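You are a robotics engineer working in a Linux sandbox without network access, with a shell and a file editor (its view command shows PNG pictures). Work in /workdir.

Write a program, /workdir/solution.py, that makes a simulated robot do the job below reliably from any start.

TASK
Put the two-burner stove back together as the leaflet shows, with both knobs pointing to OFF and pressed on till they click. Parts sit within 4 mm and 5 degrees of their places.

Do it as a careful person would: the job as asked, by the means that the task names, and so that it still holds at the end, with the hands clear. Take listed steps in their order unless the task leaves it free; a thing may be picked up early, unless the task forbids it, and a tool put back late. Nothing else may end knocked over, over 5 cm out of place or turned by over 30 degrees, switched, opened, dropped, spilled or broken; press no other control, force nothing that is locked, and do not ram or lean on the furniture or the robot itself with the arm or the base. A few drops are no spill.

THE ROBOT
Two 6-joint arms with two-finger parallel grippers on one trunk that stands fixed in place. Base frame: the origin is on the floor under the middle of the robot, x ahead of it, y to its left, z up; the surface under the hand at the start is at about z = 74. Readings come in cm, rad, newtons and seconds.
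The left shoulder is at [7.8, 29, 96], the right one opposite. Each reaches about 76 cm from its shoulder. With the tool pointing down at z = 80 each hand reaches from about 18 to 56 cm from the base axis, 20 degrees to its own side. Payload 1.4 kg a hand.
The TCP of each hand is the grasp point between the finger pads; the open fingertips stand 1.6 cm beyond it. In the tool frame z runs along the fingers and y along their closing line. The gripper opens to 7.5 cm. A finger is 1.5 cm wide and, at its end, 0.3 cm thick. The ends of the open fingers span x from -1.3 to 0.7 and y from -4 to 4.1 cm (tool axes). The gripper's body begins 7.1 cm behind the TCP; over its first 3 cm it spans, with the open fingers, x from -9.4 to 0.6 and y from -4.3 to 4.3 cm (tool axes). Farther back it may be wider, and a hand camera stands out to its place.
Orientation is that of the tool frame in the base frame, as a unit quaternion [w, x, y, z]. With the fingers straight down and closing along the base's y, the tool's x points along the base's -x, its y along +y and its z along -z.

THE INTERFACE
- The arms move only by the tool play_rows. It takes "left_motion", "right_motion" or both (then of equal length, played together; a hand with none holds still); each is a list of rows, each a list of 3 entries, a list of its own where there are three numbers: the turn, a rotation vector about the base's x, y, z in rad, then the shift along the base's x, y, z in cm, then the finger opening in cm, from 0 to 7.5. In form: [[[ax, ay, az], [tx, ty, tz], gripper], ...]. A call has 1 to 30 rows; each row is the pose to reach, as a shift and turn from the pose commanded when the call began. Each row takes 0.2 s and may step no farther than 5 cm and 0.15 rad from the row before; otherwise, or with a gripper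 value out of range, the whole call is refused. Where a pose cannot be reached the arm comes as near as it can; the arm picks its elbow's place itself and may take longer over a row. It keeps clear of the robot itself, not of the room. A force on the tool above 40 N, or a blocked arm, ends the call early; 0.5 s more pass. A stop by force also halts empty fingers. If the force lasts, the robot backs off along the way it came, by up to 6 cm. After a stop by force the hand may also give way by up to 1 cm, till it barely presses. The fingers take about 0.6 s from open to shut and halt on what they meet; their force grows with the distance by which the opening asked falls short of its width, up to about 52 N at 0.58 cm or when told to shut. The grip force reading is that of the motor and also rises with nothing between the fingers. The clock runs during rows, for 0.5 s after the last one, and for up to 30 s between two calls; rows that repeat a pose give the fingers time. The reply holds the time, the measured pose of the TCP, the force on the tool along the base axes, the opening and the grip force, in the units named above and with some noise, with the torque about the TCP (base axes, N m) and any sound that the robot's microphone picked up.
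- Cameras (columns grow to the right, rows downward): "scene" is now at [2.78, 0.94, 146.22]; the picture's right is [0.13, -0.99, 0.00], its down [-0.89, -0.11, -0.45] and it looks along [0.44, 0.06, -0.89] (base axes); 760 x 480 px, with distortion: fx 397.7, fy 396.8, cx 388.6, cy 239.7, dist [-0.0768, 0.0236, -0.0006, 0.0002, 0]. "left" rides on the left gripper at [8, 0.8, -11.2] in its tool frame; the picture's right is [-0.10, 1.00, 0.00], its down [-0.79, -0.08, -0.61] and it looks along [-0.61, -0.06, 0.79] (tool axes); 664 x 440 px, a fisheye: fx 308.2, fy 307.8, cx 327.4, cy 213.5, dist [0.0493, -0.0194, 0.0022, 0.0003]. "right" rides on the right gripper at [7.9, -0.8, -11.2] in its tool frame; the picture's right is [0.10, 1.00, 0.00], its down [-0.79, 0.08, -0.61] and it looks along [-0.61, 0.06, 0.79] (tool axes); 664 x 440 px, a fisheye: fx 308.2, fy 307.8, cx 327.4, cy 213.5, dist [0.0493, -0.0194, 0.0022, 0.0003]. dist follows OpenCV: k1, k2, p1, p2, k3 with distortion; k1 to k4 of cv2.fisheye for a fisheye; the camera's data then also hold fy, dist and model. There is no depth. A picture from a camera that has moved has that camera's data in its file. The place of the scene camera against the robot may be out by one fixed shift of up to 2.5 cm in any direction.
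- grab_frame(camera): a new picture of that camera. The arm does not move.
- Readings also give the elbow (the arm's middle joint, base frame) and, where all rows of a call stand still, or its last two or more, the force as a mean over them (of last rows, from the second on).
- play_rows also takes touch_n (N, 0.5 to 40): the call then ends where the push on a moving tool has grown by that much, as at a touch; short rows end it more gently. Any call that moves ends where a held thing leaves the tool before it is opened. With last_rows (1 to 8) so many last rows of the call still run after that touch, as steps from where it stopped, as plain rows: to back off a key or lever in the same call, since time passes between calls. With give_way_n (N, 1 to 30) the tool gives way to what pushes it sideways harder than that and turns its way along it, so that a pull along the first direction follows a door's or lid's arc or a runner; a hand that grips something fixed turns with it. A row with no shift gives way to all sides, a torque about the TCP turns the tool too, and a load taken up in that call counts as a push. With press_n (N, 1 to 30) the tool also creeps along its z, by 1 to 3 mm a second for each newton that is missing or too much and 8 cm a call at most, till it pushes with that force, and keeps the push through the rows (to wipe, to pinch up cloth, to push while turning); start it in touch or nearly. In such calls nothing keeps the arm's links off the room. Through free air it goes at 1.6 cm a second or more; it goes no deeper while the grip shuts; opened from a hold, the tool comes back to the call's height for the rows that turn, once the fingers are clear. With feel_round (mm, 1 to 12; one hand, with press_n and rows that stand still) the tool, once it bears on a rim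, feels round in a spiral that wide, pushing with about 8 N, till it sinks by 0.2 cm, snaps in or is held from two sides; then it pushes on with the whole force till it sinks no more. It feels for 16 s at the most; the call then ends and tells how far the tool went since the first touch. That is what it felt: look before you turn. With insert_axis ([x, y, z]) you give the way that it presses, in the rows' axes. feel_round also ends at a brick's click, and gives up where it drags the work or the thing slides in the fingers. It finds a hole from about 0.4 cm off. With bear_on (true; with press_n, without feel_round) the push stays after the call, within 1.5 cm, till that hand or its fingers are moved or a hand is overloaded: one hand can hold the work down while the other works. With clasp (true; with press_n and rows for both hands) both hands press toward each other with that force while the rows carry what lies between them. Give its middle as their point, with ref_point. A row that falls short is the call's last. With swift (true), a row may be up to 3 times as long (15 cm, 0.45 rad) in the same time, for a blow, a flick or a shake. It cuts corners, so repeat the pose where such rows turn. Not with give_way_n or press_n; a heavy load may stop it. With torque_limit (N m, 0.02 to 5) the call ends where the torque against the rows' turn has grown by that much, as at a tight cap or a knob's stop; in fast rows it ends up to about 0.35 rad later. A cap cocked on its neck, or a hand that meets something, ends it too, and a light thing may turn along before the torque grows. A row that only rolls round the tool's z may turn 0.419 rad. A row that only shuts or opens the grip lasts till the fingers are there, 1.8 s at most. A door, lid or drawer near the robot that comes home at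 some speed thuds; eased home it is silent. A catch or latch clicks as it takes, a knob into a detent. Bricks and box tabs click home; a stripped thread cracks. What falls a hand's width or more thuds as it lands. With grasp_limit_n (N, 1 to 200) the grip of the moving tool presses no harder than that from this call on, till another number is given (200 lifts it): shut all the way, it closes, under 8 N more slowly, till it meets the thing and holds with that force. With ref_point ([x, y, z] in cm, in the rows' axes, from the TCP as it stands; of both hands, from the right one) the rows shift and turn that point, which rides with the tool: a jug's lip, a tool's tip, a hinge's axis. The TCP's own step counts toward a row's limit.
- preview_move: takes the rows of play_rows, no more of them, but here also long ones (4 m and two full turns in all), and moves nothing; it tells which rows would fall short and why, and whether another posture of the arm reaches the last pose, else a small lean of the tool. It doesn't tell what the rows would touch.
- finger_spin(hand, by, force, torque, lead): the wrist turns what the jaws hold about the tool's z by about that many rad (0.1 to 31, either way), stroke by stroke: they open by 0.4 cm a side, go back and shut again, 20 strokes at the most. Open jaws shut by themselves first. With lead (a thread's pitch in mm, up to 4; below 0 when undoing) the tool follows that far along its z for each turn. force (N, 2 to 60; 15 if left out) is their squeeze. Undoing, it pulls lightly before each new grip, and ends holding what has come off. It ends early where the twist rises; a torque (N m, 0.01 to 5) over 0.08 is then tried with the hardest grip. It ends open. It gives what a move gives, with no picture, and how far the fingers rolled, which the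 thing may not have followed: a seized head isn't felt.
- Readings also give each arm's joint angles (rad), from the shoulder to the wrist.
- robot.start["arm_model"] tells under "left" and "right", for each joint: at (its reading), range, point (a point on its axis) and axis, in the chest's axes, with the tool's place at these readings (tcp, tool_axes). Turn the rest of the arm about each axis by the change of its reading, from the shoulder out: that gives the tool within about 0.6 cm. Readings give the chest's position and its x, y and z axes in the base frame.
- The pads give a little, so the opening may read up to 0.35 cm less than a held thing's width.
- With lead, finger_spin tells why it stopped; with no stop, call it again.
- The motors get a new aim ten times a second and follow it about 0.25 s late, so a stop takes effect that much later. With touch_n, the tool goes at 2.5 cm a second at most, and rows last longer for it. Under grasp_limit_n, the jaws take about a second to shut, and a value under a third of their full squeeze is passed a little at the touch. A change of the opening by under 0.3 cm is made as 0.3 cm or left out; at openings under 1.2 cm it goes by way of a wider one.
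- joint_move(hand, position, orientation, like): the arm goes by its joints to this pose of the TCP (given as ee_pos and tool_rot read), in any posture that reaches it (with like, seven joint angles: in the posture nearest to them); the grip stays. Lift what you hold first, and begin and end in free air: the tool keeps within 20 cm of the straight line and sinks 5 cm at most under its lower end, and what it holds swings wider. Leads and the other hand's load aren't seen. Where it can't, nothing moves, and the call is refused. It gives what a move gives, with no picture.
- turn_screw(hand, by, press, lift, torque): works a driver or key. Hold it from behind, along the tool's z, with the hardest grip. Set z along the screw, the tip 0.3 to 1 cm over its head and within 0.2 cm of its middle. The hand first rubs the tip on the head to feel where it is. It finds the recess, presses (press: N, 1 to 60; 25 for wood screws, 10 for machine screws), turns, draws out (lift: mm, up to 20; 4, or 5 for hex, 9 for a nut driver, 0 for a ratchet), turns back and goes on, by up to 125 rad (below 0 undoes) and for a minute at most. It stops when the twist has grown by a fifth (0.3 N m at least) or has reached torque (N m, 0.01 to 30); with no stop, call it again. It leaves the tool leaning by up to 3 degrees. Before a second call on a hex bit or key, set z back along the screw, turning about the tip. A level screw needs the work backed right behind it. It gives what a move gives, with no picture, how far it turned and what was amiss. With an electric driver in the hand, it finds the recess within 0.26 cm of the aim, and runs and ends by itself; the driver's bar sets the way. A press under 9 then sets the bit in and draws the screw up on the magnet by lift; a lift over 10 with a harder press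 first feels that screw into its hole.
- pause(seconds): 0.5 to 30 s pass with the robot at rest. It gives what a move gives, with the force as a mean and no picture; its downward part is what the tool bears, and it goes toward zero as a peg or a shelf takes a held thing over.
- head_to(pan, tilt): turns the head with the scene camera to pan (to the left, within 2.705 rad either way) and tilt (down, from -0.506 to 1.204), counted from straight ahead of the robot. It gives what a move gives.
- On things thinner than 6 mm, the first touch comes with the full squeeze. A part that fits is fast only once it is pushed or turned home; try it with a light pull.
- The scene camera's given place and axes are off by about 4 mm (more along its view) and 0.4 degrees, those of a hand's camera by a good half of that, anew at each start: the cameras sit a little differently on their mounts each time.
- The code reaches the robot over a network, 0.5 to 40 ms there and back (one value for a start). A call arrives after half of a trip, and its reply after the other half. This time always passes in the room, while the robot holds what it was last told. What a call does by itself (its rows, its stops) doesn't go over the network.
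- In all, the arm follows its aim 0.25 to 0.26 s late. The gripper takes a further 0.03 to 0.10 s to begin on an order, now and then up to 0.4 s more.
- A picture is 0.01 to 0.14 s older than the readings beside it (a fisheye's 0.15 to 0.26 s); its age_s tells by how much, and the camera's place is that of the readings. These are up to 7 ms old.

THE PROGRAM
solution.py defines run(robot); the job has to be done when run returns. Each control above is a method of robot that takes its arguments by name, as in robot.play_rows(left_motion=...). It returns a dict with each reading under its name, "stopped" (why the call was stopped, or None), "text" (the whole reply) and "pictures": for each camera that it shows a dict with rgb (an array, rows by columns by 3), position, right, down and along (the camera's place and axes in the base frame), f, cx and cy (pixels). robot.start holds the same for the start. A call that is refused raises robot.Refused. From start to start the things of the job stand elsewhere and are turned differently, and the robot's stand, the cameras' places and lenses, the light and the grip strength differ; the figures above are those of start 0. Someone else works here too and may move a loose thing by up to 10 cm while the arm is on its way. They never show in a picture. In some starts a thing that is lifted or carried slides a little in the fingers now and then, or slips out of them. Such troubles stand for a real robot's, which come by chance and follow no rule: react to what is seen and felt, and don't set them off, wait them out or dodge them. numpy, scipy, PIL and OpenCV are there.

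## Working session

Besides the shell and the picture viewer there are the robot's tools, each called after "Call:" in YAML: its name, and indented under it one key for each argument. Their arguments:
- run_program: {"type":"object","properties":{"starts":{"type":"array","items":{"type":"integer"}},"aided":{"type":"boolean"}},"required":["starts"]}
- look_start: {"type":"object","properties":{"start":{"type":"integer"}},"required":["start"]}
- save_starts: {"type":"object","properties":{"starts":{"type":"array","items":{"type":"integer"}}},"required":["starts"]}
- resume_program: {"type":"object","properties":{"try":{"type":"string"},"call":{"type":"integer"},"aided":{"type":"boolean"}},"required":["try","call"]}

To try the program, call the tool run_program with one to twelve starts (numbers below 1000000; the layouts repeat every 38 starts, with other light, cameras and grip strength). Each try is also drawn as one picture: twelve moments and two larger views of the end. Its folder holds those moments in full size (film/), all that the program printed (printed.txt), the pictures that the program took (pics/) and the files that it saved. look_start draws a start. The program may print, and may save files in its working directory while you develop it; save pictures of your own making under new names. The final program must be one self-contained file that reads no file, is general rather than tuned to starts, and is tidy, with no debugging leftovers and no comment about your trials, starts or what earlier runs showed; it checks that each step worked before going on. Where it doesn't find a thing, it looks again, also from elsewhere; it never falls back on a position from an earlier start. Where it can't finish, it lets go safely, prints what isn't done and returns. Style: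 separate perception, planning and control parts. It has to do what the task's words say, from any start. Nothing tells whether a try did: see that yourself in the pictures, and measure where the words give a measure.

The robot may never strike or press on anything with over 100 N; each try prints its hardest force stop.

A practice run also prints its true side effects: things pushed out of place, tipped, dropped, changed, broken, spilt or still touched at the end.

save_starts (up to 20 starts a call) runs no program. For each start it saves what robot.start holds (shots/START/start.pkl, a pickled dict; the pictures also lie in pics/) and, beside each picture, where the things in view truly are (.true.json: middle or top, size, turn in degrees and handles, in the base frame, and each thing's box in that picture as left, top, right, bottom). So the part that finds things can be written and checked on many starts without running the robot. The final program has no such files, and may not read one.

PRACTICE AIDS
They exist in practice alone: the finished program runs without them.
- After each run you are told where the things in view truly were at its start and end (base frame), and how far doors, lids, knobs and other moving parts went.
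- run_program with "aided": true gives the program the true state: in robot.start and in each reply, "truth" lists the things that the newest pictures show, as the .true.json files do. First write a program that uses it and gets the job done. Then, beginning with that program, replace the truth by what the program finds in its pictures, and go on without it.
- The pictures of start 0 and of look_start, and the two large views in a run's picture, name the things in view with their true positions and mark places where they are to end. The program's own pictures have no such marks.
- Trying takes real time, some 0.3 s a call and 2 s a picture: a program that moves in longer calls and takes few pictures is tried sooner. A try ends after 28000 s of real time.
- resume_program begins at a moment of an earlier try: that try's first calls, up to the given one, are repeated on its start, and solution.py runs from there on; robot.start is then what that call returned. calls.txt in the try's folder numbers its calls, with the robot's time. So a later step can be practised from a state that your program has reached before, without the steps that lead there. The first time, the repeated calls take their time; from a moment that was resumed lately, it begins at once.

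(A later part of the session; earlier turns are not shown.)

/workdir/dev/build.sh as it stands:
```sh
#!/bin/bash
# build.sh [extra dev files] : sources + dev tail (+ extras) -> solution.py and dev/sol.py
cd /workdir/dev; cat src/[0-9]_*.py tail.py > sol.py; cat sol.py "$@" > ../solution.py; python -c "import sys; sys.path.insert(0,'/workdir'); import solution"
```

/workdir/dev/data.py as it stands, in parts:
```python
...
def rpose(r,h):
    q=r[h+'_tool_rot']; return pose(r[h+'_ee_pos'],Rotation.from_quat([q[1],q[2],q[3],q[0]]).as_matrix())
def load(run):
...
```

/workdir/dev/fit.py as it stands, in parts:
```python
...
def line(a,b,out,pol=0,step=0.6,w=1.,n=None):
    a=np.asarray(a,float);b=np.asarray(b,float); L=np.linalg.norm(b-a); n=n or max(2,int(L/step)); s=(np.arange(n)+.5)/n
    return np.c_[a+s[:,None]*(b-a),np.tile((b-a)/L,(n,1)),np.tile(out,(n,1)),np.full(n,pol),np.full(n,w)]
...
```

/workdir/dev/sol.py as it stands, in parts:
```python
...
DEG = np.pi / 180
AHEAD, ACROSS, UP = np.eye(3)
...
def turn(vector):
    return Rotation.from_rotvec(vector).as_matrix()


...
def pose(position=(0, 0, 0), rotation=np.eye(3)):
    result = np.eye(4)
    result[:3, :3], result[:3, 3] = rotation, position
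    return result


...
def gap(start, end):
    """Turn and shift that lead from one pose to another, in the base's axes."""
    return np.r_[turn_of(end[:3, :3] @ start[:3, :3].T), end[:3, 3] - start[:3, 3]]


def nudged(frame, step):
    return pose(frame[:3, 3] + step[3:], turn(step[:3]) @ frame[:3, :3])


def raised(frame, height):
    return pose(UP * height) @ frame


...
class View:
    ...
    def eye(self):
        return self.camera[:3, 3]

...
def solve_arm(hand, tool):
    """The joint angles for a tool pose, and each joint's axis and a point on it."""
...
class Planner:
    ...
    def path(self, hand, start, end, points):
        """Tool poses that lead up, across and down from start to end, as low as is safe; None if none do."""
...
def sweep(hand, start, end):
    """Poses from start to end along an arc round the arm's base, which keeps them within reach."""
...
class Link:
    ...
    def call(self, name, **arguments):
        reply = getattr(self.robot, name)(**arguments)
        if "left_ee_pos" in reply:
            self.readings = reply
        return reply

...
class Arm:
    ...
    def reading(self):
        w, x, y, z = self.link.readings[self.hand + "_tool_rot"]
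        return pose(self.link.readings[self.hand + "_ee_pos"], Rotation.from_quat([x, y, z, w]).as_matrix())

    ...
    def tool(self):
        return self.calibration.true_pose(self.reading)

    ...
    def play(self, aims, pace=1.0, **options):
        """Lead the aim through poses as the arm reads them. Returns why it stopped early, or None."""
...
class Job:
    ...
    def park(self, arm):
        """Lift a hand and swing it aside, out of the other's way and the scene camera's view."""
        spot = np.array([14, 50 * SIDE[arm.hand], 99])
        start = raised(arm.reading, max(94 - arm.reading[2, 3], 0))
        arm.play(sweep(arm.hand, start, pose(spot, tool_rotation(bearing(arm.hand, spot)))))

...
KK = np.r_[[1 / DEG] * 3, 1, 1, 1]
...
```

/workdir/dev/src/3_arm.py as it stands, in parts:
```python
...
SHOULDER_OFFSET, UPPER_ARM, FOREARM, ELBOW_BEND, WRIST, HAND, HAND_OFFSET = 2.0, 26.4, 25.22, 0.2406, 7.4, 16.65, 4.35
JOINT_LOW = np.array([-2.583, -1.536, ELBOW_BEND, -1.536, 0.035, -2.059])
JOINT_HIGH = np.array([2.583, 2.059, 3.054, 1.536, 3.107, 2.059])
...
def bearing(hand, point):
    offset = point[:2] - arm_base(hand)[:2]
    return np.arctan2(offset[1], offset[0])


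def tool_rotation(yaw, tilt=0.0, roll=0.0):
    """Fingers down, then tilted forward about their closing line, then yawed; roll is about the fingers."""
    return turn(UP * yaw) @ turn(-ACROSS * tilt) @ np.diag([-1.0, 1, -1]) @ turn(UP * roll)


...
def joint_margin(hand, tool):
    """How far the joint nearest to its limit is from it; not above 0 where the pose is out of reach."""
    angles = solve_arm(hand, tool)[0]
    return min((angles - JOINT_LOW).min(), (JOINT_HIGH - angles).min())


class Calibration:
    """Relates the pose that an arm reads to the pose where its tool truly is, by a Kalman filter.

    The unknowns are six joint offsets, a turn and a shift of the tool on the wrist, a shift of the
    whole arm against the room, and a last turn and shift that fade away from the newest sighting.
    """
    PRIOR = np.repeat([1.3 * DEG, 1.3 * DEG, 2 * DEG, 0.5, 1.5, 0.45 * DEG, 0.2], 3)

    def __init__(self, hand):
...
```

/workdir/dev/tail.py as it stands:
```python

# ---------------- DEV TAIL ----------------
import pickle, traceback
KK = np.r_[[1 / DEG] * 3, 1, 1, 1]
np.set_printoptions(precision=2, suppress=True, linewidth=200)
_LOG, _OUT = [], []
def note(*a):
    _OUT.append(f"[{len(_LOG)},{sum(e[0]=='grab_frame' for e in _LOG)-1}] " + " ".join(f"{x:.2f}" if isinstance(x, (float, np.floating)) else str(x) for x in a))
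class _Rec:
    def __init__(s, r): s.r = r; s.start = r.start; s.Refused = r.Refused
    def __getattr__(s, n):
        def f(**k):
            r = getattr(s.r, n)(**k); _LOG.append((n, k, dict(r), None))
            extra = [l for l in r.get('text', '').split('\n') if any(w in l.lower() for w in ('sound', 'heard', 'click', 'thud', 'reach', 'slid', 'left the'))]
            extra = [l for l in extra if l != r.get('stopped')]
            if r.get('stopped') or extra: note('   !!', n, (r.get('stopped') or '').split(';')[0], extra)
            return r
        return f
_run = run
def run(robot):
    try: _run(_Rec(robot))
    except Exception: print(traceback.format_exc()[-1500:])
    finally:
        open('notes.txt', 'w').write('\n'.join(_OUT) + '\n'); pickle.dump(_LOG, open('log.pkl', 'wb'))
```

```bash
cd /workdir; cut -c1-200 runs/011*/notes.txt | grep -v "travel\|survey" | tail -n +13
```

```text
[7,1] calibrate left 0.82 [ 0.98 -2.06  0.32 -1.02 -1.2   1.06]
[10,2] calibrate left 0.77 [-0.04 -0.09  0.02 -0.12 -0.03  0.19]
[13,3] calibrate left 0.77 [ 1.22  0.62  0.27  0.03 -0.13  0.03]
[16,4] calibrate left 0.78 [ 0.07 -0.35  0.11  0.05  0.16 -0.03]
[21,5] calibrate right 0.80 [-1.9  -0.07  1.25 -0.89 -1.48  0.73]
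[24,6] calibrate right 0.77 [-0.36 -0.14  0.36  0.04 -0.21 -0.06]
[27,7] calibrate right 0.72 [-0.58 -0.32 -0.25 -0.01 -0.13  0.03]
[30,8] calibrate right 0.80 [-0.13 -0.5  -0.06  0.07 -0.1  -0.03]
[30,8] == left drip pan left final cost 1.70 tilt 56.00 yaws 109.18 41.82
[35,9]   candidate left drip pan [29.85 55.32 75.5 ] 0.67 0.87
[38,10]   follow Pan [ 0.02  0.02  0.08 -0.02  0.08  0.03] 0.62 0.87
[39,10]   down [ 0.01 -0.39  0.03 -0.02 -0.09 -0.  ] None
[40,10]   width 0.44 0.40 52.00
[43,11]   follow Pan [-2.3  -2.59  0.64 -0.01 -0.13 -0.59] 0.77 0.79
[43,11]   lifted None 0.44 in hand [-2.3  -2.58  0.65 -0.12  0.16 -0.13]
[47,12]   follow Pan [-0.3   0.35  0.02  0.08  0.08 -0.02] 0.61 0.80
[47,12]   stove [-0.01 -0.52  0.16  0.06  0.1   0.11] 0.80 0.40 sd [0.05 0.05 0.03]
[53,13]   follow Pan [-0.11 -0.01  0.01  0.02  0.02 -0.02] 0.63 0.81
[53,13]   stove [-0.01 -0.15  0.08  0.07  0.2  -0.  ] 0.64 0.24 sd [0.02 0.02 0.02]
[53,13]   servo [ 0.05  0.21  0.06 -0.01 -0.27  0.16]
[59,14]   follow Pan [-0.08  0.03  0.12 -0.03 -0.   -0.02] 0.65 0.81
[59,14]   stove [-0.06 -0.06  0.   -0.   -0.06  0.03] 0.71 0.24 sd [0.01 0.02 0.02]
[59,14]   servo [ 0.18  0.17 -0.18 -0.04  0.12 -0.08]
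[65,15]   follow Pan [ 0.06 -0.07 -0.15  0.02 -0.02  0.04] 0.64 0.80
[65,15]   stove [-0.02 -0.01 -0.02 -0.07 -0.04 -0.03] 0.67 0.25 sd [0.01 0.02 0.02]
[65,15]   servo [-0.01 -0.09 -0.07  0.05 -0.03  0.04]
[68,16]   follow Pan [-0.09 -0.06  0.16 -0.03  0.01 -0.07] 0.57 0.80
[68,16]   stove [-0.02  0.07 -0.02  0.06  0.03  0.02] 0.58 0.32 sd [0.01 0.01 0.02]
[68,16]   down [ 0.19  0.01 -0.06  0.08 -0.05  0.02] None [-1.0, 1.7, 1.1]
[73,17]   stove [ 0.11  0.02  0.14  0.03  0.06 -0.06] 0.75 0.46 sd [0.02 0.02 0.02]
[73,17]   follow Pan [-0.08 -0.28  0.    0.07 -0.03 -0.02] 0.50 0.85
[73,17]   placed [ 3.3  11.97 -0.02  1.  ] True
[73,17] == right drip pan right final cost 1.71 tilt 56.00 yaws -75.00 -18.18
[77,18]   candidate right drip pan [ 30.56 -41.64  75.38] 0.62 0.88
[80,19]   follow Pan [-0.09 -0.03 -0.    0.05  0.17 -0.01] 0.58 0.86
[82,19]   down [-0.15 -0.26  0.02 -0.05  0.01  0.06] None
[83,19]   width 0.42 0.40 52.40
[86,20]   follow Pan [ 2.75  2.7   0.23 -0.02 -0.02 -0.64] 0.62 0.79
[86,20]   lifted None 0.42 in hand [ 2.75  2.7   0.19  0.05 -0.32 -0.18]
[90,21]   follow Pan [ 0.26  0.53  0.61 -0.03  0.13 -0.03] 0.48 0.78
[90,21]   stove [-0.26 -0.05  0.04  0.34 -0.18 -0.04] 0.76 0.38 sd [0.05 0.07 0.03]
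[95,22]   follow Pan [-0.08  0.09 -0.07 -0.01 -0.01  0.01] 0.56 0.78
[95,22]   stove [ 0.03 -0.04  0.04  0.08 -0.04  0.02] 0.49 0.11 sd [0.03 0.06 0.04]
[95,22]   servo [-0.04 -0.07  0.14 -0.07  0.09  0.03]
[101,23]   follow Pan [ 0.05  0.05 -0.05 -0.   -0.01 -0.04] 0.54 0.78
[101,23]   stove [ 0.   -0.06  0.    0.07 -0.03  0.01] 0.43 0.10 sd [0.03 0.06 0.04]
[101,23]   servo [-0.    0.31  0.01  0.   -0.09 -0.09]
[104,24]   follow Pan [ 0.03 -0.01  0.12  0.04  0.01 -0.02] 0.53 0.78
[104,24]   stove [ 0.1  -0.02 -0.01 -0.01 -0.03 -0.03] 0.51 0.20 sd [0.06 0.04 0.04]
[104,24]   down [-0.11 -0.43  0.17 -0.03  0.14  0.03] None [0.9, -1.2, -0.3]
[109,25]   stove [-0.25  0.15 -0.03 -0.01 -0.   -0.06] 0.68 0.37 sd [0.03 0.05 0.04]
[109,25]   follow Pan [ 0.09 -0.14 -0.    0.06  0.15 -0.05] 0.52 0.86
[109,25]   placed [  3.28 -11.85  -0.05   1.  ] True
[109,25] == large burner cup right final cost 1.77 tilt 32.00 yaws -0.01 56.82
[112,26]   candidate large burner cup [ 56.97 -28.13  74.92] 0.65 1.00
[115,27]   follow Socket [ 0.61  1.03 -0.1  -0.09 -0.2   0.09] 0.66 1.00
[118,27]   down [ 0.24  0.18  0.04 -0.08 -0.17 -0.02] None
[119,27]   width 5.59 5.80 52.30
[122,28]   follow Socket [-0.39  0.51 -0.01  0.   -0.02  0.24] 0.66 0.76
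[122,28]   lifted None 5.59 in hand [-0.39  0.51 -0.01  0.   -0.02  0.24]
[126,29]   follow Socket [ 0.44  0.15  0.14 -0.04  0.08  0.02] 0.59 0.76
[126,29]   stove [-0.78  0.42  0.42 -0.42 -0.17 -0.27] 0.62 0.36 sd [0.05 0.05 0.03]
[132,30]   follow Socket [ 1.12 -0.82  0.01  0.04  0.06 -0.05] 0.57 0.77
[132,30]   stove [-0.15  0.05  0.14 -0.01  0.08  0.02] 0.56 0.22 sd [0.03 0.03 0.02]
[132,30]   servo [-1.57  1.27 -0.03 -0.43 -0.44 -0.56]
[138,31]   follow Socket [-0.17 -0.07 -0.01  0.05  0.06 -0.01] 0.48 0.78
[138,31]   stove [-0.14  0.12 -0.06  0.02 -0.08 -0.09] 0.47 0.21 sd [0.03 0.03 0.03]
[138,31]   servo [ 0.39 -0.2   0.19  0.03  0.11  0.21]
[144,32]   follow Socket [ 0.5  -0.35  0.07 -0.02  0.03  0.  ] 0.51 0.77
[144,32]   stove [-0.08  0.07  0.02  0.05 -0.06 -0.04] 0.52 0.19 sd [0.03 0.03 0.02]
[144,32]   servo [-0.86  0.4  -0.09 -0.04 -0.11 -0.03]
[150,33]   follow Socket [-0.36  0.03  0.01  0.01  0.   -0.07] 0.50 0.78
[150,33]   stove [-0.03 -0.   -0.03  0.09 -0.02  0.05] 0.49 0.16 sd [0.04 0.03 0.03]
[150,33]   servo [ 0.8  -0.32  0.07  0.07  0.14  0.25]
[153,34]   follow Socket [-1.36  1.33 -0.04 -0.04 -0.06  0.05] 0.45 0.78
[153,34]   stove [-0.03  0.07  0.08 -0.    0.01 -0.03] 0.59 0.16 sd [0.04 0.03 0.02]
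[153,34]   down [-1.5   1.24 -0.05  0.05 -0.   -0.01] None [1.6, 1.1, -0.6]
[158,35]   stove [ 0.12 -0.08  0.16 -0.07  0.06  0.05] 0.77 0.18 sd [0.05 0.04 0.03]
[158,35]   follow Socket [-0.25  1.17 -0.01  0.04 -0.05 -0.1 ] 0.57 1.00
[158,35]   placed [ 3.27 11.95  0.15  1.  ] True
[158,35] == small burner cup left final cost 0.39 tilt 15.00 yaws 14.99 -48.18
[159,35]    !! play_rows  ["right hand out of reach, approached as far as the arm can: row 2 (row 2: the arm can't take that pose from this posture; short by 2.2 cm and 0.0 rad)"]
[160,35]    !! play_rows  ['left hand out of reach, approached as far as the arm can: row 16 (row 16: joint 4 at its end (1 is at the shoulder); short by 0.8 cm and 0.017 rad)']
[162,36]   candidate small burner cup [57.64 40.26 75.16] 0.79 1.00
[165,37]   follow Socket [ 0.25 -1.14 -0.08 -0.04 -0.03  0.42] 0.73 1.00
[167,37]   down [-0.04 -0.06  0.06  0.01 -0.02  0.01] None
[168,37]   width 4.45 4.60 51.40
[171,38]   follow Socket [ 0.07  0.67 -0.05 -0.14 -0.07  0.1 ] 0.68 0.76
[171,38]   lifted None 4.45 in hand [ 0.07  0.67 -0.05 -0.14 -0.07  0.1 ]
[172,38]    !! play_rows  ["left hand out of reach, approached as far as the arm can: row 3 (row 3: the arm can't take that pose from this posture; short by 1.1 cm and 0.0 rad)"]
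[174,39]   follow Socket [-0.01  0.41 -0.01 -0.05 -0.01  0.06] 0.70 0.76
[174,39]   stove [0. 0. 0. 0. 0. 0.] 0.00 0.00 sd 0
[175,39]    !! play_rows  ['left hand out of reach, approached as far as the arm can: row 7 (row 7: the arm would meet the other arm; short by 1.1 cm and 0.017 rad)']
[177,40]   follow Socket [ 0.    0.18 -0.   -0.02  0.    0.03] 0.52 0.76
[177,40]   stove [-0.07  0.11 -0.11 -0.2   0.02 -0.21] 0.85 0.17 sd [0.06 0.03 0.06]
[177,40]   servo [ -0.44  -1.49 -38.81 -11.1  -28.28  -0.35]
[178,40]    !! play_rows  ['left hand out of reach, approached as far as the arm can: row 1 (row 1: the arm would meet the other arm; short by 2.9 cm and 0.07 rad)']
[180,41]   follow Socket [-0.03  0.04 -0.   -0.01 -0.    0.02] 0.54 0.76
[180,41]   stove [-0.02  0.02 -0.02 -0.    0.   -0.01] 0.86 0.17 sd [0.05 0.02 0.05]
[180,41]   servo [ -0.41  -1.56 -38.79 -11.08 -28.28  -0.37]
[181,41]    !! play_rows  ['left hand out of reach, approached as far as the arm can: row 1 (row 1: the arm would meet the other arm; short by 3.1 cm and 0.07 rad)']
[183,42]   follow Socket [-0.04  0.06  0.01 -0.02  0.01  0.01] 0.53 0.76
[183,42]   stove [-0.01  0.01 -0.01  0.   -0.01 -0.01] 0.86 0.17 sd [0.05 0.02 0.05]
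[183,42]   servo [ -0.39  -1.64 -38.79 -11.07 -28.29  -0.39]
[184,42]    !! play_rows  ['left hand out of reach, approached as far as the arm can: row 1 (row 1: the arm would meet the other arm; short by 2.9 cm and 0.07 rad)']
[186,43]   follow Socket [-0.05 -0.02  0.   -0.   -0.    0.02] 0.53 0.76
[186,43]   stove [-0.    0.   -0.01 -0.    0.   -0.01] 0.86 0.17 sd [0.05 0.02 0.05]
[186,43]   servo [ -0.33  -1.64 -38.79 -11.07 -28.29  -0.4 ]
[187,43]    !! play_rows  ['left hand out of reach, approached as far as the arm can: row 1 (row 1: the arm would meet the other arm; short by 2.8 cm and 0.07 rad)']
[189,44]   follow Socket [ 0.08  0.   -0.01 -0.01  0.   -0.  ] 0.52 0.76
[189,44]   stove [-0.01  0.01 -0.01 -0.    0.    0.  ] 0.85 0.17 sd [0.04 0.02 0.05]
[189,44]   down [ 0.41  1.63 38.78 11.06 28.29  1.86] out of reach [3.3, 0.1, -0.7]
[191,44]    !! play_rows  ['left hand out of reach, approached as far as the arm can: row 1 (row 1: the arm would meet the other arm; short by 2.7 cm and 0.07 rad)']
[193,45]   follow Socket [ 0.06  0.05 -0.01 -0.   -0.    0.  ] 0.52 0.76
[193,45]   stove [-0.01  0.01 -0.04 -0.01 -0.03  0.  ] 0.86 0.17 sd [0.04 0.02 0.04]
[193,45]   servo [ -0.49  -1.67 -38.74 -11.04 -28.3   -0.38]
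[194,45]    !! play_rows  ['left hand out of reach, approached as far as the arm can: row 1 (row 1: the arm would meet the other arm; short by 2.6 cm and 0.07 rad)']
[196,46]   follow Socket [-0.01  0.08  0.    0.    0.01 -0.01] 0.53 0.76
[196,46]   stove [-0.   -0.    0.01  0.02  0.02  0.02] 0.85 0.17 sd [0.04 0.02 0.04]
[196,46]   servo [ -0.5   -1.74 -38.76 -11.03 -28.3   -0.38]
[197,46]    !! play_rows  ['left hand out of reach, approached as far as the arm can: row 1 (row 1: the arm would meet the other arm; short by 3.3 cm and 0.07 rad)']
[199,47]   follow Socket [-0.06  0.08  0.    0.01 -0.01 -0.02] 0.54 0.76
[199,47]   stove [-0.    0.02 -0.03 -0.04  0.   -0.01] 0.86 0.17 sd [0.04 0.02 0.04]
[199,47]   servo [ -0.48  -1.85 -38.73 -10.98 -28.32  -0.33]
[200,47]    !! play_rows  ['left hand out of reach, approached as far as the arm can: row 1 (row 1: the arm would meet the other arm; short by 2.9 cm and 0.07 rad)']
[202,48]   follow Socket [ 0.04 -0.1  -0.    0.01 -0.   -0.01] 0.54 0.76
[202,48]   stove [-0.01  0.   -0.01 -0.01  0.    0.  ] 0.87 0.17 sd [0.04 0.02 0.04]
[202,48]   servo [ -0.48  -1.74 -38.73 -10.98 -28.32  -0.32]
[203,48]    !! play_rows  ['left hand out of reach, approached as far as the arm can: row 1 (row 1: the arm would meet the other arm; short by 2.6 cm and 0.07 rad)']
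[205,49]   follow Socket [-0.06  0.01  0.    0.   -0.   -0.  ] 0.54 0.76
[205,49]   stove [-0.01  0.   -0.01 -0.01  0.    0.  ] 0.87 0.17 sd [0.04 0.02 0.04]
[205,49]   down [ 0.41  1.77 38.73 10.97 28.32  1.78] out of reach [4.3, -0.7, -0.8]
[207,49]    !! play_rows  ['left hand out of reach, approached as far as the arm can: row 1 (row 1: the arm would meet the other arm; short by 3.1 cm and 0.07 rad)']
[209,50]   follow Socket [-0.06  0.03 -0.01  0.   -0.    0.01] 0.54 0.76
[209,50]   stove [-0.01  0.    0.   -0.01  0.   -0.  ] 0.88 0.17 sd [0.04 0.02 0.04]
[209,50]   servo [ -0.36  -1.81 -38.73 -10.77 -28.32  -0.34]
[210,50]    !! play_rows  ['left hand out of reach, approached as far as the arm can: row 1 (row 1: the arm would meet the other arm; short by 3.1 cm and 0.07 rad)']
[212,51]   follow Socket [-0.06  0.05  0.   -0.   -0.   -0.  ] 0.53 0.76
[212,51]   stove [-0.01 -0.   -0.   -0.    0.   -0.  ] 0.88 0.17 sd [0.04 0.02 0.04]
[212,51]   servo [ -0.32  -1.88 -38.73 -10.76 -28.32  -0.35]
[213,51]    !! play_rows  ['left hand out of reach, approached as far as the arm can: row 1 (row 1: the arm would meet the other arm; short by 2.9 cm and 0.07 rad)']
[215,52]   follow Socket [ 0.05 -0.01 -0.   -0.    0.01  0.  ] 0.53 0.76
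[215,52]   stove [-0.01  0.   -0.01 -0.01 -0.01  0.  ] 0.88 0.17 sd [0.04 0.02 0.04]
[215,52]   servo [ -0.36  -1.86 -38.73 -10.76 -28.33  -0.36]
[216,52]    !! play_rows  ['left hand out of reach, approached as far as the arm can: row 1 (row 1: the arm would meet the other arm; short by 3.2 cm and 0.07 rad)']
[218,53]   follow Socket [ 0.05  0.02 -0.01 -0.    0.    0.  ] 0.53 0.76
[218,53]   stove [-0.    0.   -0.01 -0.01  0.   -0.  ] 0.87 0.17 sd [0.04 0.02 0.04]
[218,53]   servo [ -0.41  -1.86 -38.71 -10.76 -28.33  -0.37]
[219,53]    !! play_rows  ['left hand out of reach, approached as far as the arm can: row 1 (row 1: the arm would meet the other arm; short by 3.0 cm and 0.07 rad)']
[221,54]   follow Socket [-0.03 -0.03 -0.01 -0.01 -0.    0.  ] 0.54 0.76
[221,54]   stove [-0. -0. -0.  0.  0.  0.] 0.87 0.17 sd [0.04 0.02 0.04]
[221,54]   down [ 0.38  1.83 38.71 10.96 28.33  1.82] out of reach [1.7, -1.5, 0.6]
[223,54]    !! play_rows  ['left hand out of reach, approached as far as the arm can: row 1 (row 1: the arm would meet the other arm; short by 2.8 cm and 0.07 rad)']
[225,55]   follow Socket [ 0.02 -0.14 -0.02 -0.01 -0.02  0.01] 0.51 0.76
[225,55]   stove [ 0.01  0.01 -0.04 -0.01 -0.04 -0.02] 0.88 0.17 sd [0.04 0.02 0.04]
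[225,55]   servo [ -0.35  -1.7  -38.77 -11.13 -28.35  -0.32]
[226,55]    !! play_rows  ['left hand out of reach, approached as far as the arm can: row 1 (row 1: the arm would meet the other arm; short by 2.6 cm and 0.052 rad)']
[228,56]   follow Socket [ 0.02 -0.07  0.01  0.02  0.02 -0.01] 0.51 0.76
[228,56]   stove [-0.01  0.    0.08  0.01  0.05 -0.01] 0.86 0.17 sd [0.04 0.02 0.04]
[228,56]   servo [ -0.36  -1.62 -38.75 -11.14 -28.34  -0.33]
[229,56]    !! play_rows  ['left hand out of reach, approached as far as the arm can: row 1 (row 1: the arm would meet the other arm; short by 2.7 cm and 0.07 rad)']
[231,57]   follow Socket [-0.02 -0.   -0.01 -0.   -0.    0.  ] 0.52 0.76
[231,57]   stove [-0.01  0.01  0.02 -0.    0.01 -0.01] 0.88 0.17 sd [0.04 0.02 0.04]
[231,57]   servo [ -0.33  -1.64 -38.77 -11.13 -28.34  -0.33]
[232,57]    !! play_rows  ['left hand out of reach, approached as far as the arm can: row 1 (row 1: the arm would meet the other arm; short by 2.8 cm and 0.07 rad)']
[234,58]   follow Socket [-0.   -0.06  0.    0.01 -0.   -0.01] 0.53 0.76
[234,58]   stove [-0.01  0.01  0.   -0.01  0.   -0.  ] 0.89 0.17 sd [0.04 0.02 0.04]
[234,58]   servo [ -0.31  -1.59 -38.78 -11.14 -28.34  -0.33]
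[235,58]    !! play_rows  ['left hand out of reach, approached as far as the arm can: row 1 (row 1: the arm would meet the other arm; short by 2.7 cm and 0.07 rad)']
[237,59]   follow Socket [ 0.03  0.1   0.01 -0.    0.03  0.  ] 0.54 0.76
[237,59]   stove [-0.    0.01 -0.   -0.01  0.   -0.  ] 0.88 0.17 sd [0.04 0.02 0.04]
[237,59]   down [ 0.38  1.68 38.79 10.92 28.35  1.8 ] out of reach [1.5, -0.3, -1.0]
[239,59]    !! play_rows  ['left hand out of reach, approached as far as the arm can: row 1 (row 1: the arm would meet the other arm; short by 2.8 cm and 0.07 rad)']
[241,60]   follow Socket [-0.04 -0.   -0.01  0.01 -0.02 -0.  ] 0.54 0.76
[241,60]   stove [-0.01 -0.   -0.03  0.   -0.01  0.02] 0.89 0.17 sd [0.04 0.02 0.04]
[241,60]   servo [ -0.28  -1.59 -38.76 -10.95 -28.15  -0.31]
[242,60]    !! play_rows  ['left hand out of reach, approached as far as the arm can: row 1 (row 1: the arm would meet the other arm; short by 3.0 cm and 0.07 rad)']
[244,61]   follow Socket [0.01 0.05 0.   0.   0.01 0.01] 0.54 0.76
[244,61]   stove [-0.01  0.   -0.02 -0.01 -0.   -0.  ] 0.90 0.17 sd [0.04 0.02 0.04]
[244,61]   servo [ -0.3   -1.63 -38.75 -10.96 -28.15  -0.32]
[245,61]    !! play_rows  ['left hand out of reach, approached as far as the arm can: row 1 (row 1: the arm would meet the other arm; short by 2.9 cm and 0.07 rad)']
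[247,62]   follow Socket [-0.   -0.02 -0.   -0.   -0.   -0.01] 0.54 0.76
[247,62]   stove [-0.01  0.   -0.01  0.    0.    0.  ] 0.90 0.17 sd [0.04 0.02 0.04]
[247,62]   servo [ -0.29  -1.61 -38.74 -10.97 -28.15  -0.33]
[248,62]    !! play_rows  ['left hand out of reach, approached as far as the arm can: row 1 (row 1: the arm would meet the other arm; short by 3.0 cm and 0.07 rad)']
[250,63]   follow Socket [-0.   -0.   -0.01 -0.   -0.    0.01] 0.55 0.76
[250,63]   stove [-0.01  0.   -0.01 -0.01  0.   -0.  ] 0.90 0.17 sd [0.04 0.02 0.04]
[250,63]   servo [ -0.28  -1.61 -38.73 -10.98 -28.15  -0.33]
[251,63]    !! play_rows  ['left hand out of reach, approached as far as the arm can: row 1 (row 1: the arm would meet the other arm; short by 3.0 cm and 0.07 rad)']
[253,64]   follow Socket [-0.02  0.02 -0.01  0.   -0.    0.  ] 0.52 0.76
[253,64]   stove [-0.    0.   -0.01  0.   -0.01 -0.01] 0.91 0.17 sd [0.04 0.02 0.04]
[253,64]   down [ 0.22  1.52 38.72 10.97 28.35  1.73] out of reach [2.2, -0.1, -0.1]
[255,64]    !! play_rows  ['left hand out of reach, approached as far as the arm can: row 1 (row 1: the arm would meet the other arm; short by 2.7 cm and 0.07 rad)']
[257,65]   follow Socket [ 0.02 -0.05 -0.   -0.01  0.   -0.  ] 0.54 0.76
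[257,65]   stove [ 0.  0.  0. -0. -0. -0.] 0.90 0.17 sd [0.04 0.02 0.04]
[257,65]   servo [ -0.28  -1.56 -38.72 -10.96 -28.55  -0.28]
[258,65]    !! play_rows  ['left hand out of reach, approached as far as the arm can: row 1 (row 1: the arm would meet the other arm; short by 2.7 cm and 0.07 rad)']
[260,66]   follow Socket [-0.04  0.04  0.    0.01  0.   -0.01] 0.53 0.76
[260,66]   stove [ 0.    0.01 -0.01 -0.   -0.    0.  ] 0.90 0.17 sd [0.04 0.02 0.04]
[260,66]   servo [ -0.26  -1.62 -38.72 -10.95 -28.55  -0.28]
[261,66]    !! play_rows  ['left hand out of reach, approached as far as the arm can: row 1 (row 1: the arm would meet the other arm; short by 2.8 cm and 0.07 rad)']
[263,67]   follow Socket [-0.01 -0.07 -0.01  0.    0.   -0.  ] 0.52 0.76
[263,67]   stove [ 0.    0.01 -0.   -0.01 -0.   -0.  ] 0.90 0.17 sd [0.04 0.02 0.04]
[263,67]   servo [ -0.24  -1.56 -38.71 -10.96 -28.55  -0.27]
[264,67]    !! play_rows  ['left hand out of reach, approached as far as the arm can: row 1 (row 1: the arm would meet the other arm; short by 2.6 cm and 0.07 rad)']
[266,68]   follow Socket [ 0.08  0.01 -0.01 -0.    0.01  0.01] 0.52 0.77
[266,68]   stove [-0.    0.01 -0.01 -0.01 -0.01 -0.  ] 0.90 0.17 sd [0.04 0.02 0.04]
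[266,68]   servo [ -0.35  -1.54 -38.59 -10.95 -28.55  -0.28]
[267,68]    !! play_rows  ['left hand out of reach, approached as far as the arm can: row 1 (row 1: the arm would meet the other arm; short by 3.0 cm and 0.07 rad)']
[269,69]   follow Socket [-0.04  0.01 -0.   -0.   -0.    0.  ] 0.53 0.76
[269,69]   stove [-0.01  0.01 -0.01 -0.    0.   -0.  ] 0.90 0.17 sd [0.04 0.02 0.04]
[269,69]   down [ 0.31  1.57 38.59 10.95 28.35  1.73] out of reach [0.6, 0.4, -0.6]
[275,70]   stove [-0.04  0.06 -0.01 -0.03 -0.04 -0.02] 0.53 0.21 sd [0.06 0.04 0.06]
[275,70]   follow Socket [0. 0. 0. 0. 0. 0.] 0.00 0.00
```

```bash
cd /workdir/dev; cat > /tmp/t2.py <<'E'
import sys; sys.path.insert(0,'/workdir/dev')
from data import *
L=pickle.load(open(glob.glob('/workdir/runs/011*/log.pkl')[0],'rb'))
for i in (158,159,171):
    n,k,r,_=L[i]; h='left' if 'left_motion' in k else 'right'
    j=i-1
    while 'left_ee_pos' not in L[j][2]: j-=1
    T=rpose(L[j][2],h); rows=k[h+'_motion']
    print(i,h,len(rows),'start',T[:3,3],np.array(L[j][2][h+'_joint angles']),'end',rpose(r,h)[:3,3],np.array(r[h+'_joint angles']))
    m={158:2,159:16,171:3}[i]
    for q in range(max(0,m-3),min(len(rows),m+1)):
        P=nudged(T,np.r_[rows[q][0],rows[q][1]]); print('  row',q+1,P[:3,3],solve_arm(h,P)[0])
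E
python /tmp/t2.py; grep -a "travel" ../runs/011*/notes.txt | tail -3
```

```text
158 right 30 start [40.67 18.89 89.37] [ 0.94  1.09  0.    0.57  0.9   1.52 -0.01] end [40.42 18.48 91.52] [ 0.94  1.2   0.    0.27  1.11  1.52 -0.01]
  row 1 [40.68 18.86 91.83] [ 0.94  1.16  0.34  1.06  1.62 -0.01]
  row 2 [40.68 18.83 94.29] [ 0.94  1.17  0.24  1.14  1.62 -0.01]
  row 3 [41.98 17.04 94.37] [ 0.9   1.16  0.24  1.16  1.62 -0.01]
159 left 30 start [14.09 50.05 98.89] [-1.19 -0.05  0.    1.84  1.35  1.57  0.01] end [46.81 49.64 98.56] [-0.46  0.84  0.    0.58  1.53  1.55  0.01]
  row 14 [45.07 50.87 98.41] [ 0.5   0.78  0.71  1.48  1.55 -0.01]
  row 15 [46.38 50.12 98.4 ] [ 0.47  0.83  0.61  1.52  1.55 -0.02]
  row 16 [47.7  49.37 98.38] [ 0.44  0.92  0.45  1.58  1.55 -0.02]
  row 17 [48.99 48.49 98.37] [ 0.41  1.03  0.24  1.68  1.55 -0.02]
171 left 30 start [58.11 41.26 79.13] [-0.22  1.22  0.    0.65  1.03  1.55  0.03] end [58.07 41.23 84.28] [-0.22  1.26  0.    0.37  1.28  1.55  0.03]
  row 1 [58.14 41.26 81.19] [ 0.22  1.21  0.58  1.11  1.55 -0.03]
  row 2 [58.17 41.26 83.25] [ 0.22  1.24  0.45  1.22  1.55 -0.03]
  row 3 [58.2  41.27 85.31] [ 0.22  1.3   0.24  1.36  1.55 -0.03]
  row 4 [58.23 41.27 87.37] [ 0.22  1.27  0.24  1.4   1.55 -0.03]
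[124,28]   travel [39.85 17.27 91.22] top 91.22 [-0.09  0.   -0.21  0.14  0.06  0.11] None
[160,35]   travel [56.5  39.76 84.24] top 99.91 [ -0.57   2.84  12.44 -10.68   8.9   15.73] out of reach
[172,38]   travel [38.79 -5.93 91.39] top 91.39 [ 0.41  0.65 63.19 18.47 46.02 -5.59] out of reach
```

```bash
cd /workdir/dev; cat > /tmp/t2.py <<'E'
import sys; sys.path.insert(0,'/workdir/dev')
from data import *
L=pickle.load(open(glob.glob('/workdir/runs/011*/log.pkl')[0],'rb'))
last=None
for i in range(123,153):
    n,k,r,_=L[i]
    if n=='grab_frame': continue
    T=rpose(r,'right')
    if last is not None:
        print(i,n[:5],len(k.get('right_motion',[])),'cmd',np.r_[k['right_motion'][-1][0],k['right_motion'][-1][1]]*KK if n=='play_rows' else '','moved',gap(last,T)*KK)
    last=T
print(L[127][2]['text'])
E
python /tmp/t2.py
```

```text
124 pause 0 cmd  moved [0.   0.   0.   0.   0.01 0.02]
126 play_ 2 cmd [ 0.38 -0.55 -0.32  0.34  0.1  -5.87] moved [ 0.04  0.06 -0.25 -0.09 -0.14 -6.13]
127 play_ 1 cmd [ 0.34 -0.61 -0.08  0.43  0.24  0.26] moved [ 0.57 -0.76 -0.11  0.44  0.39  0.43]
128 play_ 1 cmd [-0.23  0.15  0.03 -0.01 -0.15 -0.17] moved [-0.42  0.32 -0.04 -0.16 -0.37 -0.57]
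129 play_ 1 cmd [ 0.19 -0.16  0.07  0.15  0.22  0.4 ] moved [ 0.76 -0.66 -0.05  0.51  0.49  0.94]
130 pause 0 cmd  moved [0.   0.   0.   0.01 0.   0.05]
132 play_ 1 cmd [-1.56  1.28 -0.01 -0.37 -0.37 -0.55] moved [-1.63  1.14  0.24 -0.26 -0.33 -0.51]
133 play_ 1 cmd [ 0.06  0.14 -0.26 -0.11 -0.04 -0.04] moved [ 0.    0.    0.    0.   -0.01 -0.02]
134 play_ 1 cmd [ 0.06  0.14 -0.26 -0.11 -0.03 -0.02] moved [-0.46  0.46 -0.17 -0.28 -0.23 -0.51]
135 play_ 1 cmd [ 0.52 -0.32 -0.09  0.17  0.2   0.49] moved [ 0.4  -0.16 -0.19  0.07  0.11  0.36]
136 pause 0 cmd  moved [0. 0. 0. 0. 0. 0.]
138 play_ 1 cmd [ 0.39 -0.21  0.2   0.02  0.09  0.21] moved [ 0.35 -0.35 -0.09  0.08  0.09  0.22]
139 play_ 1 cmd [ 0.04  0.14  0.28 -0.06  0.   -0.01] moved [0.42 0.02 0.39 0.03 0.16 0.29]
140 play_ 1 cmd [-0.37  0.13 -0.11 -0.09 -0.16 -0.3 ] moved [-0.78  0.53 -0.09 -0.29 -0.33 -0.74]
141 play_ 1 cmd [ 0.41 -0.41 -0.01  0.2   0.17  0.44] moved [ 0.71 -0.57 -0.03  0.22  0.28  0.49]
142 pause 0 cmd  moved [ 0.1   0.05  0.03 -0.02  0.01  0.01]
144 play_ 1 cmd [-0.85  0.41 -0.1  -0.03 -0.08 -0.02] moved [-0.34  0.1   0.02  0.05  0.03  0.36]
145 play_ 1 cmd [-0.51  0.3  -0.12 -0.08 -0.11 -0.38] moved [-0.76  0.42 -0.01 -0.17 -0.21 -0.48]
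146 play_ 1 cmd [ 0.24 -0.12 -0.11  0.09  0.1   0.1 ] moved [ 0.4  -0.16 -0.19  0.12  0.16  0.38]
147 play_ 1 cmd [-0.16  0.04  0.08 -0.03 -0.06 -0.28] moved [-0.59  0.35  0.05 -0.18 -0.17 -0.55]
148 pause 0 cmd  moved [0.   0.   0.   0.   0.01 0.03]
150 play_ 1 cmd [ 0.8  -0.33  0.07  0.06  0.12 -1.3 ] moved [ 0.66 -0.47 -0.01  0.15  0.16 -1.24]
151 pause 0 cmd  moved [0. 0. 0. 0. 0. 0.]
time_s: 221.6
left_ee_pos: [14.09, 50.06, 98.89]
left_tool_rot: [0.0, -0.562, 0.827, 0.001]
left_contact_force: [0.2, 0.2, 0.3]
left_ft_torque: [0.03, 0.02, 0.04]
left_gripper_width: 1.55
left_finger_force: 0.1
left_joint angles: [-1.187, -0.047, 0.0, 1.836, 1.351, 1.573, 0.007]
left_elbow: [6.29, 30.69, 122.39]
right_ee_pos: [40.77, 19.19, 85.31]
right_tool_rot: [0.253, -0.444, 0.846, 0.153]
right_contact_force: [1.7, 3.6, -0.1]
right_ft_torque: [-0.01, 0.02, -0.04]
right_gripper_width: 5.59
right_finger_force: 52.1
right_joint angles: [0.942, 1.066, 0.0, 0.791, 0.686, 1.522, -0.009]
right_elbow: [20.8, -9.7, 108.8]
right joints allow a turn about the tool's z of: [2.094, -2.094]
chest position: [0.01, -0.0, 95.99]
chest axes: [[1.0, 0.0, 0.0], [0.0, 1.0, 0.0], [0.0, 0.0, 1.0]]
head pan, tilt: [0.0, 0.998]
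```

```bash
cd /workdir/dev; python - <<'E'
def sub(f,a,b):
    s=open(f).read(); assert s.count(a)==1,(f,a,s.count(a)); open(f,'w').write(s.replace(a,b))
f='src/3_arm.py'
sub(f,'''class Calibration:''','''def within_reach(hand, tool):
    """A pose moved toward or away from the arm's base as little as keeps the joints off their limits."""
    swing = bearing(hand, tool[:3, 3])
    outward = np.array([np.cos(swing), np.sin(swing), 0])
    options = (pose(outward * sign * distance) @ tool for distance in np.arange(0, 15, 0.25) for sign in (-1, 1))
    return next((option for option in options if joint_margin(hand, option) > 0.12), tool)


class Calibration:''')
sub(f,"JOINT_LOW = np.array([-2.583, -1.536, ELBOW_BEND, -1.536, 0.035, -2.059])","JOINT_LOW = np.array([-2.583, -1.536, ELBOW_BEND + 0.05, -1.536, 0.035, -2.059])")
E
cat > exp2.py <<'E'

def _exp(self):
    for arm in self.arms.values(): self.park(arm)
    arm = self.arms["right"]; R = {}
    def go(aim, rows):
        step = gap(arm.aim, aim); a0 = arm.aim
        motion = [[(step[:3] * (i + 1) / rows).tolist(), (step[3:] * (i + 1) / rows).tolist(), 3.0] for i in range(rows)]
        r = self.link.call("play_rows", right_motion=motion); arm.aim = aim
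        assert not r["stopped"]
    for name, T in (("far", pose((40.5, 18.5, 88), tool_rotation(57 * DEG, 32 * DEG))), ("own", pose((41, -4, 88), tool_rotation(35 * DEG, 0))),
                    ("knob", pose((28, 2, 88), tool_rotation(0 * DEG, 0)))):
        arm.play([within_reach("right", t) for t in sweep("right", arm.reading, raised(T, 3))] + [T])
        b = bearing("right", T[:3, 3]); F = turn(UP * b)
        def loc(): return (arm.reading[:3, 3] - T[:3, 3]) @ F
        for ax in (2, 0, 1):
            out = []
            for s in [-1] * 12 + [1] * 12:
                go(pose(F[:, ax] * 0.12 * s) @ arm.aim, 2); out.append(loc())
            R[name, 'ramp', ax] = np.array(out)
        for rows in (2, 6):
            for off in ((0, 0, 2.5), (0, 1, 2.5)):
                out = []
                for d in ((0, 0, 0), (0, 0, 0), (.15, .15, 0), (.3, .3, 0), (-.15, -.15, 0)):
                    A = pose(F @ d) @ T
                    go(pose(F @ off) @ A, 2); go(A, rows); o = loc() - d
                    go(raised(A, -1), 4); out.append(np.r_[o, loc() - d + UP])
                R[name, 'ilc', rows, off] = np.array(out)
    pickle.dump(R, open('R.pkl', 'wb'))
Job.run = _exp
E
./build.sh exp2.py
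```

```text
(no output)
```

Call:
run_program:
  starts: [0]

```text
start 0: the program ran to its end; ended at 441 s after 402 calls; force stops 0; side effects: none; picture: runs/012_start0/film.png
truly, at the start (base frame, cm): two-burner stove middle [38.4, 7.1, 77.7], turned -93.0 degrees; drip pan middle [30.8, 56.3, 75.0], turned -177.0 degrees; large burner cup middle [58.2, -26.7, 75.4], turned 15.0 degrees; large flame ring middle [47.2, 38.1, 75.2], turned 119.0 degrees; large burner cap middle [37.6, -24.6, 75.0], turned -91.0 degrees; pan support middle [51.7, 55.8, 77.0], turned -90.0 degrees; drip pan middle [32.3, -40.4, 75.0], turned -91.0 degrees; small burner cup middle [58.1, 41.2, 75.4], turned -5.0 degrees; small flame ring middle [46.8, -24.8, 75.2], turned -91.0 degrees; small burner cap middle [38.0, 40.0, 75.0], turned -90.0 degrees; pan support middle [51.1, -40.6, 77.0], turned -91.0 degrees; stove knob middle [28.8, 40.0, 75.5], turned -55.0 degrees; stove knob middle [26.7, -28.7, 75.5], turned 8.0 degrees; blue stove tray middle [42.2, -35.1, 74.6], turned -91.0 degrees; stove leaflet middle [69.8, 11.0, 87.3], turned -85.0 degrees
truly, at the end (base frame, cm): two-burner stove middle [38.4, 7.1, 77.7], turned -93.0 degrees; drip pan middle [30.8, 56.3, 75.0], turned -177.0 degrees; large burner cup middle [58.2, -26.7, 75.4], turned 15.0 degrees; large flame ring middle [47.2, 38.1, 75.2], turned 119.0 degrees; large burner cap middle [37.6, -24.6, 75.0], turned -91.0 degrees; pan support middle [51.7, 55.8, 77.0], turned -90.0 degrees; drip pan middle [32.3, -40.4, 75.0], turned -91.0 degrees; small burner cup middle [58.1, 41.2, 75.4], turned -5.0 degrees; small flame ring middle [46.8, -24.8, 75.2], turned -91.0 degrees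; small burner cap middle [38.0, 40.0, 75.0], turned -90.0 degrees; pan support middle [51.1, -40.6, 77.0], turned -91.0 degrees; stove knob middle [28.8, 40.0, 75.5], turned -55.0 degrees; stove knob middle [26.7, -28.7, 75.5], turned 8.0 degrees; green stove tray middle [42.8, 50.4, 74.6], turned -90.0 degrees; blue stove tray middle [42.2, -35.1, 74.6], turned -91.0 degrees; stove leaflet middle [69.8, 11.0, 87.3], turned -85.0 degrees
```

```bash
cd /workdir/dev; cat > /tmp/t2.py <<'E'
import pickle,glob,numpy as np,cv2
np.set_printoptions(precision=2,suppress=True,linewidth=200)
R=pickle.load(open(glob.glob('/workdir/runs/012*/R.pkl')[0],'rb'))
im=np.full((690,1050,3),255,np.uint8)
for i,n in enumerate(('far','own','knob')):
    for j,ax in enumerate((2,0,1)):
        a=R[n,'ramp',ax]; c=np.cumsum([-.12]*12+[.12]*12); a=a-np.outer(c,np.eye(3)[ax])
        x0,y0=10+350*j,115+230*i
        for y in (-.5,0,.5): cv2.line(im,(x0,int(y0-y*160)),(x0+330,int(y0-y*160)),(200,200,200),1)
        for k,col in enumerate(((0,0,255),(0,160,0),(255,0,0))):
            cv2.polylines(im,[np.c_[x0+14*np.arange(24),y0-160*a[:,k]].astype(np.int32)],False,col,2)
        cv2.putText(im,f'{n} ramp {"rtz"[ax]}',(x0,y0-95),0,.5,(0,0,0))
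cv2.imwrite('/tmp/a.png',im)
for k,v in R.items():
    if k[1]=='ilc': print(k[0],k[2],k[3],'mean',v.mean(0),'sd',v.std(0))
E
python /tmp/t2.py
```

```text
far 2 (0, 0, 2.5) mean [-0.21  0.11 -0.37 -0.25  0.05 -0.31] sd [0.13 0.09 0.17 0.11 0.04 0.24]
far 2 (0, 1, 2.5) mean [-0.35  0.05 -0.74 -0.32  0.03 -0.59] sd [0.12 0.05 0.08 0.09 0.08 0.11]
far 6 (0, 0, 2.5) mean [-0.36  0.04 -0.61 -0.26  0.   -0.43] sd [0.04 0.04 0.09 0.07 0.05 0.16]
far 6 (0, 1, 2.5) mean [-0.35  0.07 -0.59 -0.32  0.02 -0.55] sd [0.07 0.08 0.07 0.03 0.04 0.08]
own 2 (0, 0, 2.5) mean [-0.18 -0.03 -0.36 -0.25 -0.03 -0.33] sd [0.02 0.04 0.08 0.04 0.08 0.05]
own 2 (0, 1, 2.5) mean [-0.27  0.01 -0.32 -0.33  0.02 -0.33] sd [0.04 0.06 0.18 0.05 0.05 0.07]
own 6 (0, 0, 2.5) mean [-0.25  0.03 -0.31 -0.32  0.   -0.34] sd [0.02 0.02 0.11 0.04 0.03 0.11]
own 6 (0, 1, 2.5) mean [-0.24  0.04 -0.38 -0.26  0.02 -0.33] sd [0.07 0.05 0.13 0.03 0.05 0.04]
knob 2 (0, 0, 2.5) mean [-0.27  0.07 -0.15 -0.25  0.1  -0.2 ] sd [0.08 0.08 0.04 0.04 0.04 0.06]
knob 2 (0, 1, 2.5) mean [-0.13  0.08 -0.16 -0.2   0.07 -0.23] sd [0.06 0.06 0.08 0.05 0.03 0.03]
knob 6 (0, 0, 2.5) mean [-0.25  0.06 -0.21 -0.22  0.07 -0.24] sd [0.07 0.05 0.08 0.03 0.04 0.06]
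knob 6 (0, 1, 2.5) mean [-0.23  0.1  -0.22 -0.25  0.12 -0.22] sd [0.04 0.03 0.06 0.05 0.05 0.09]
```

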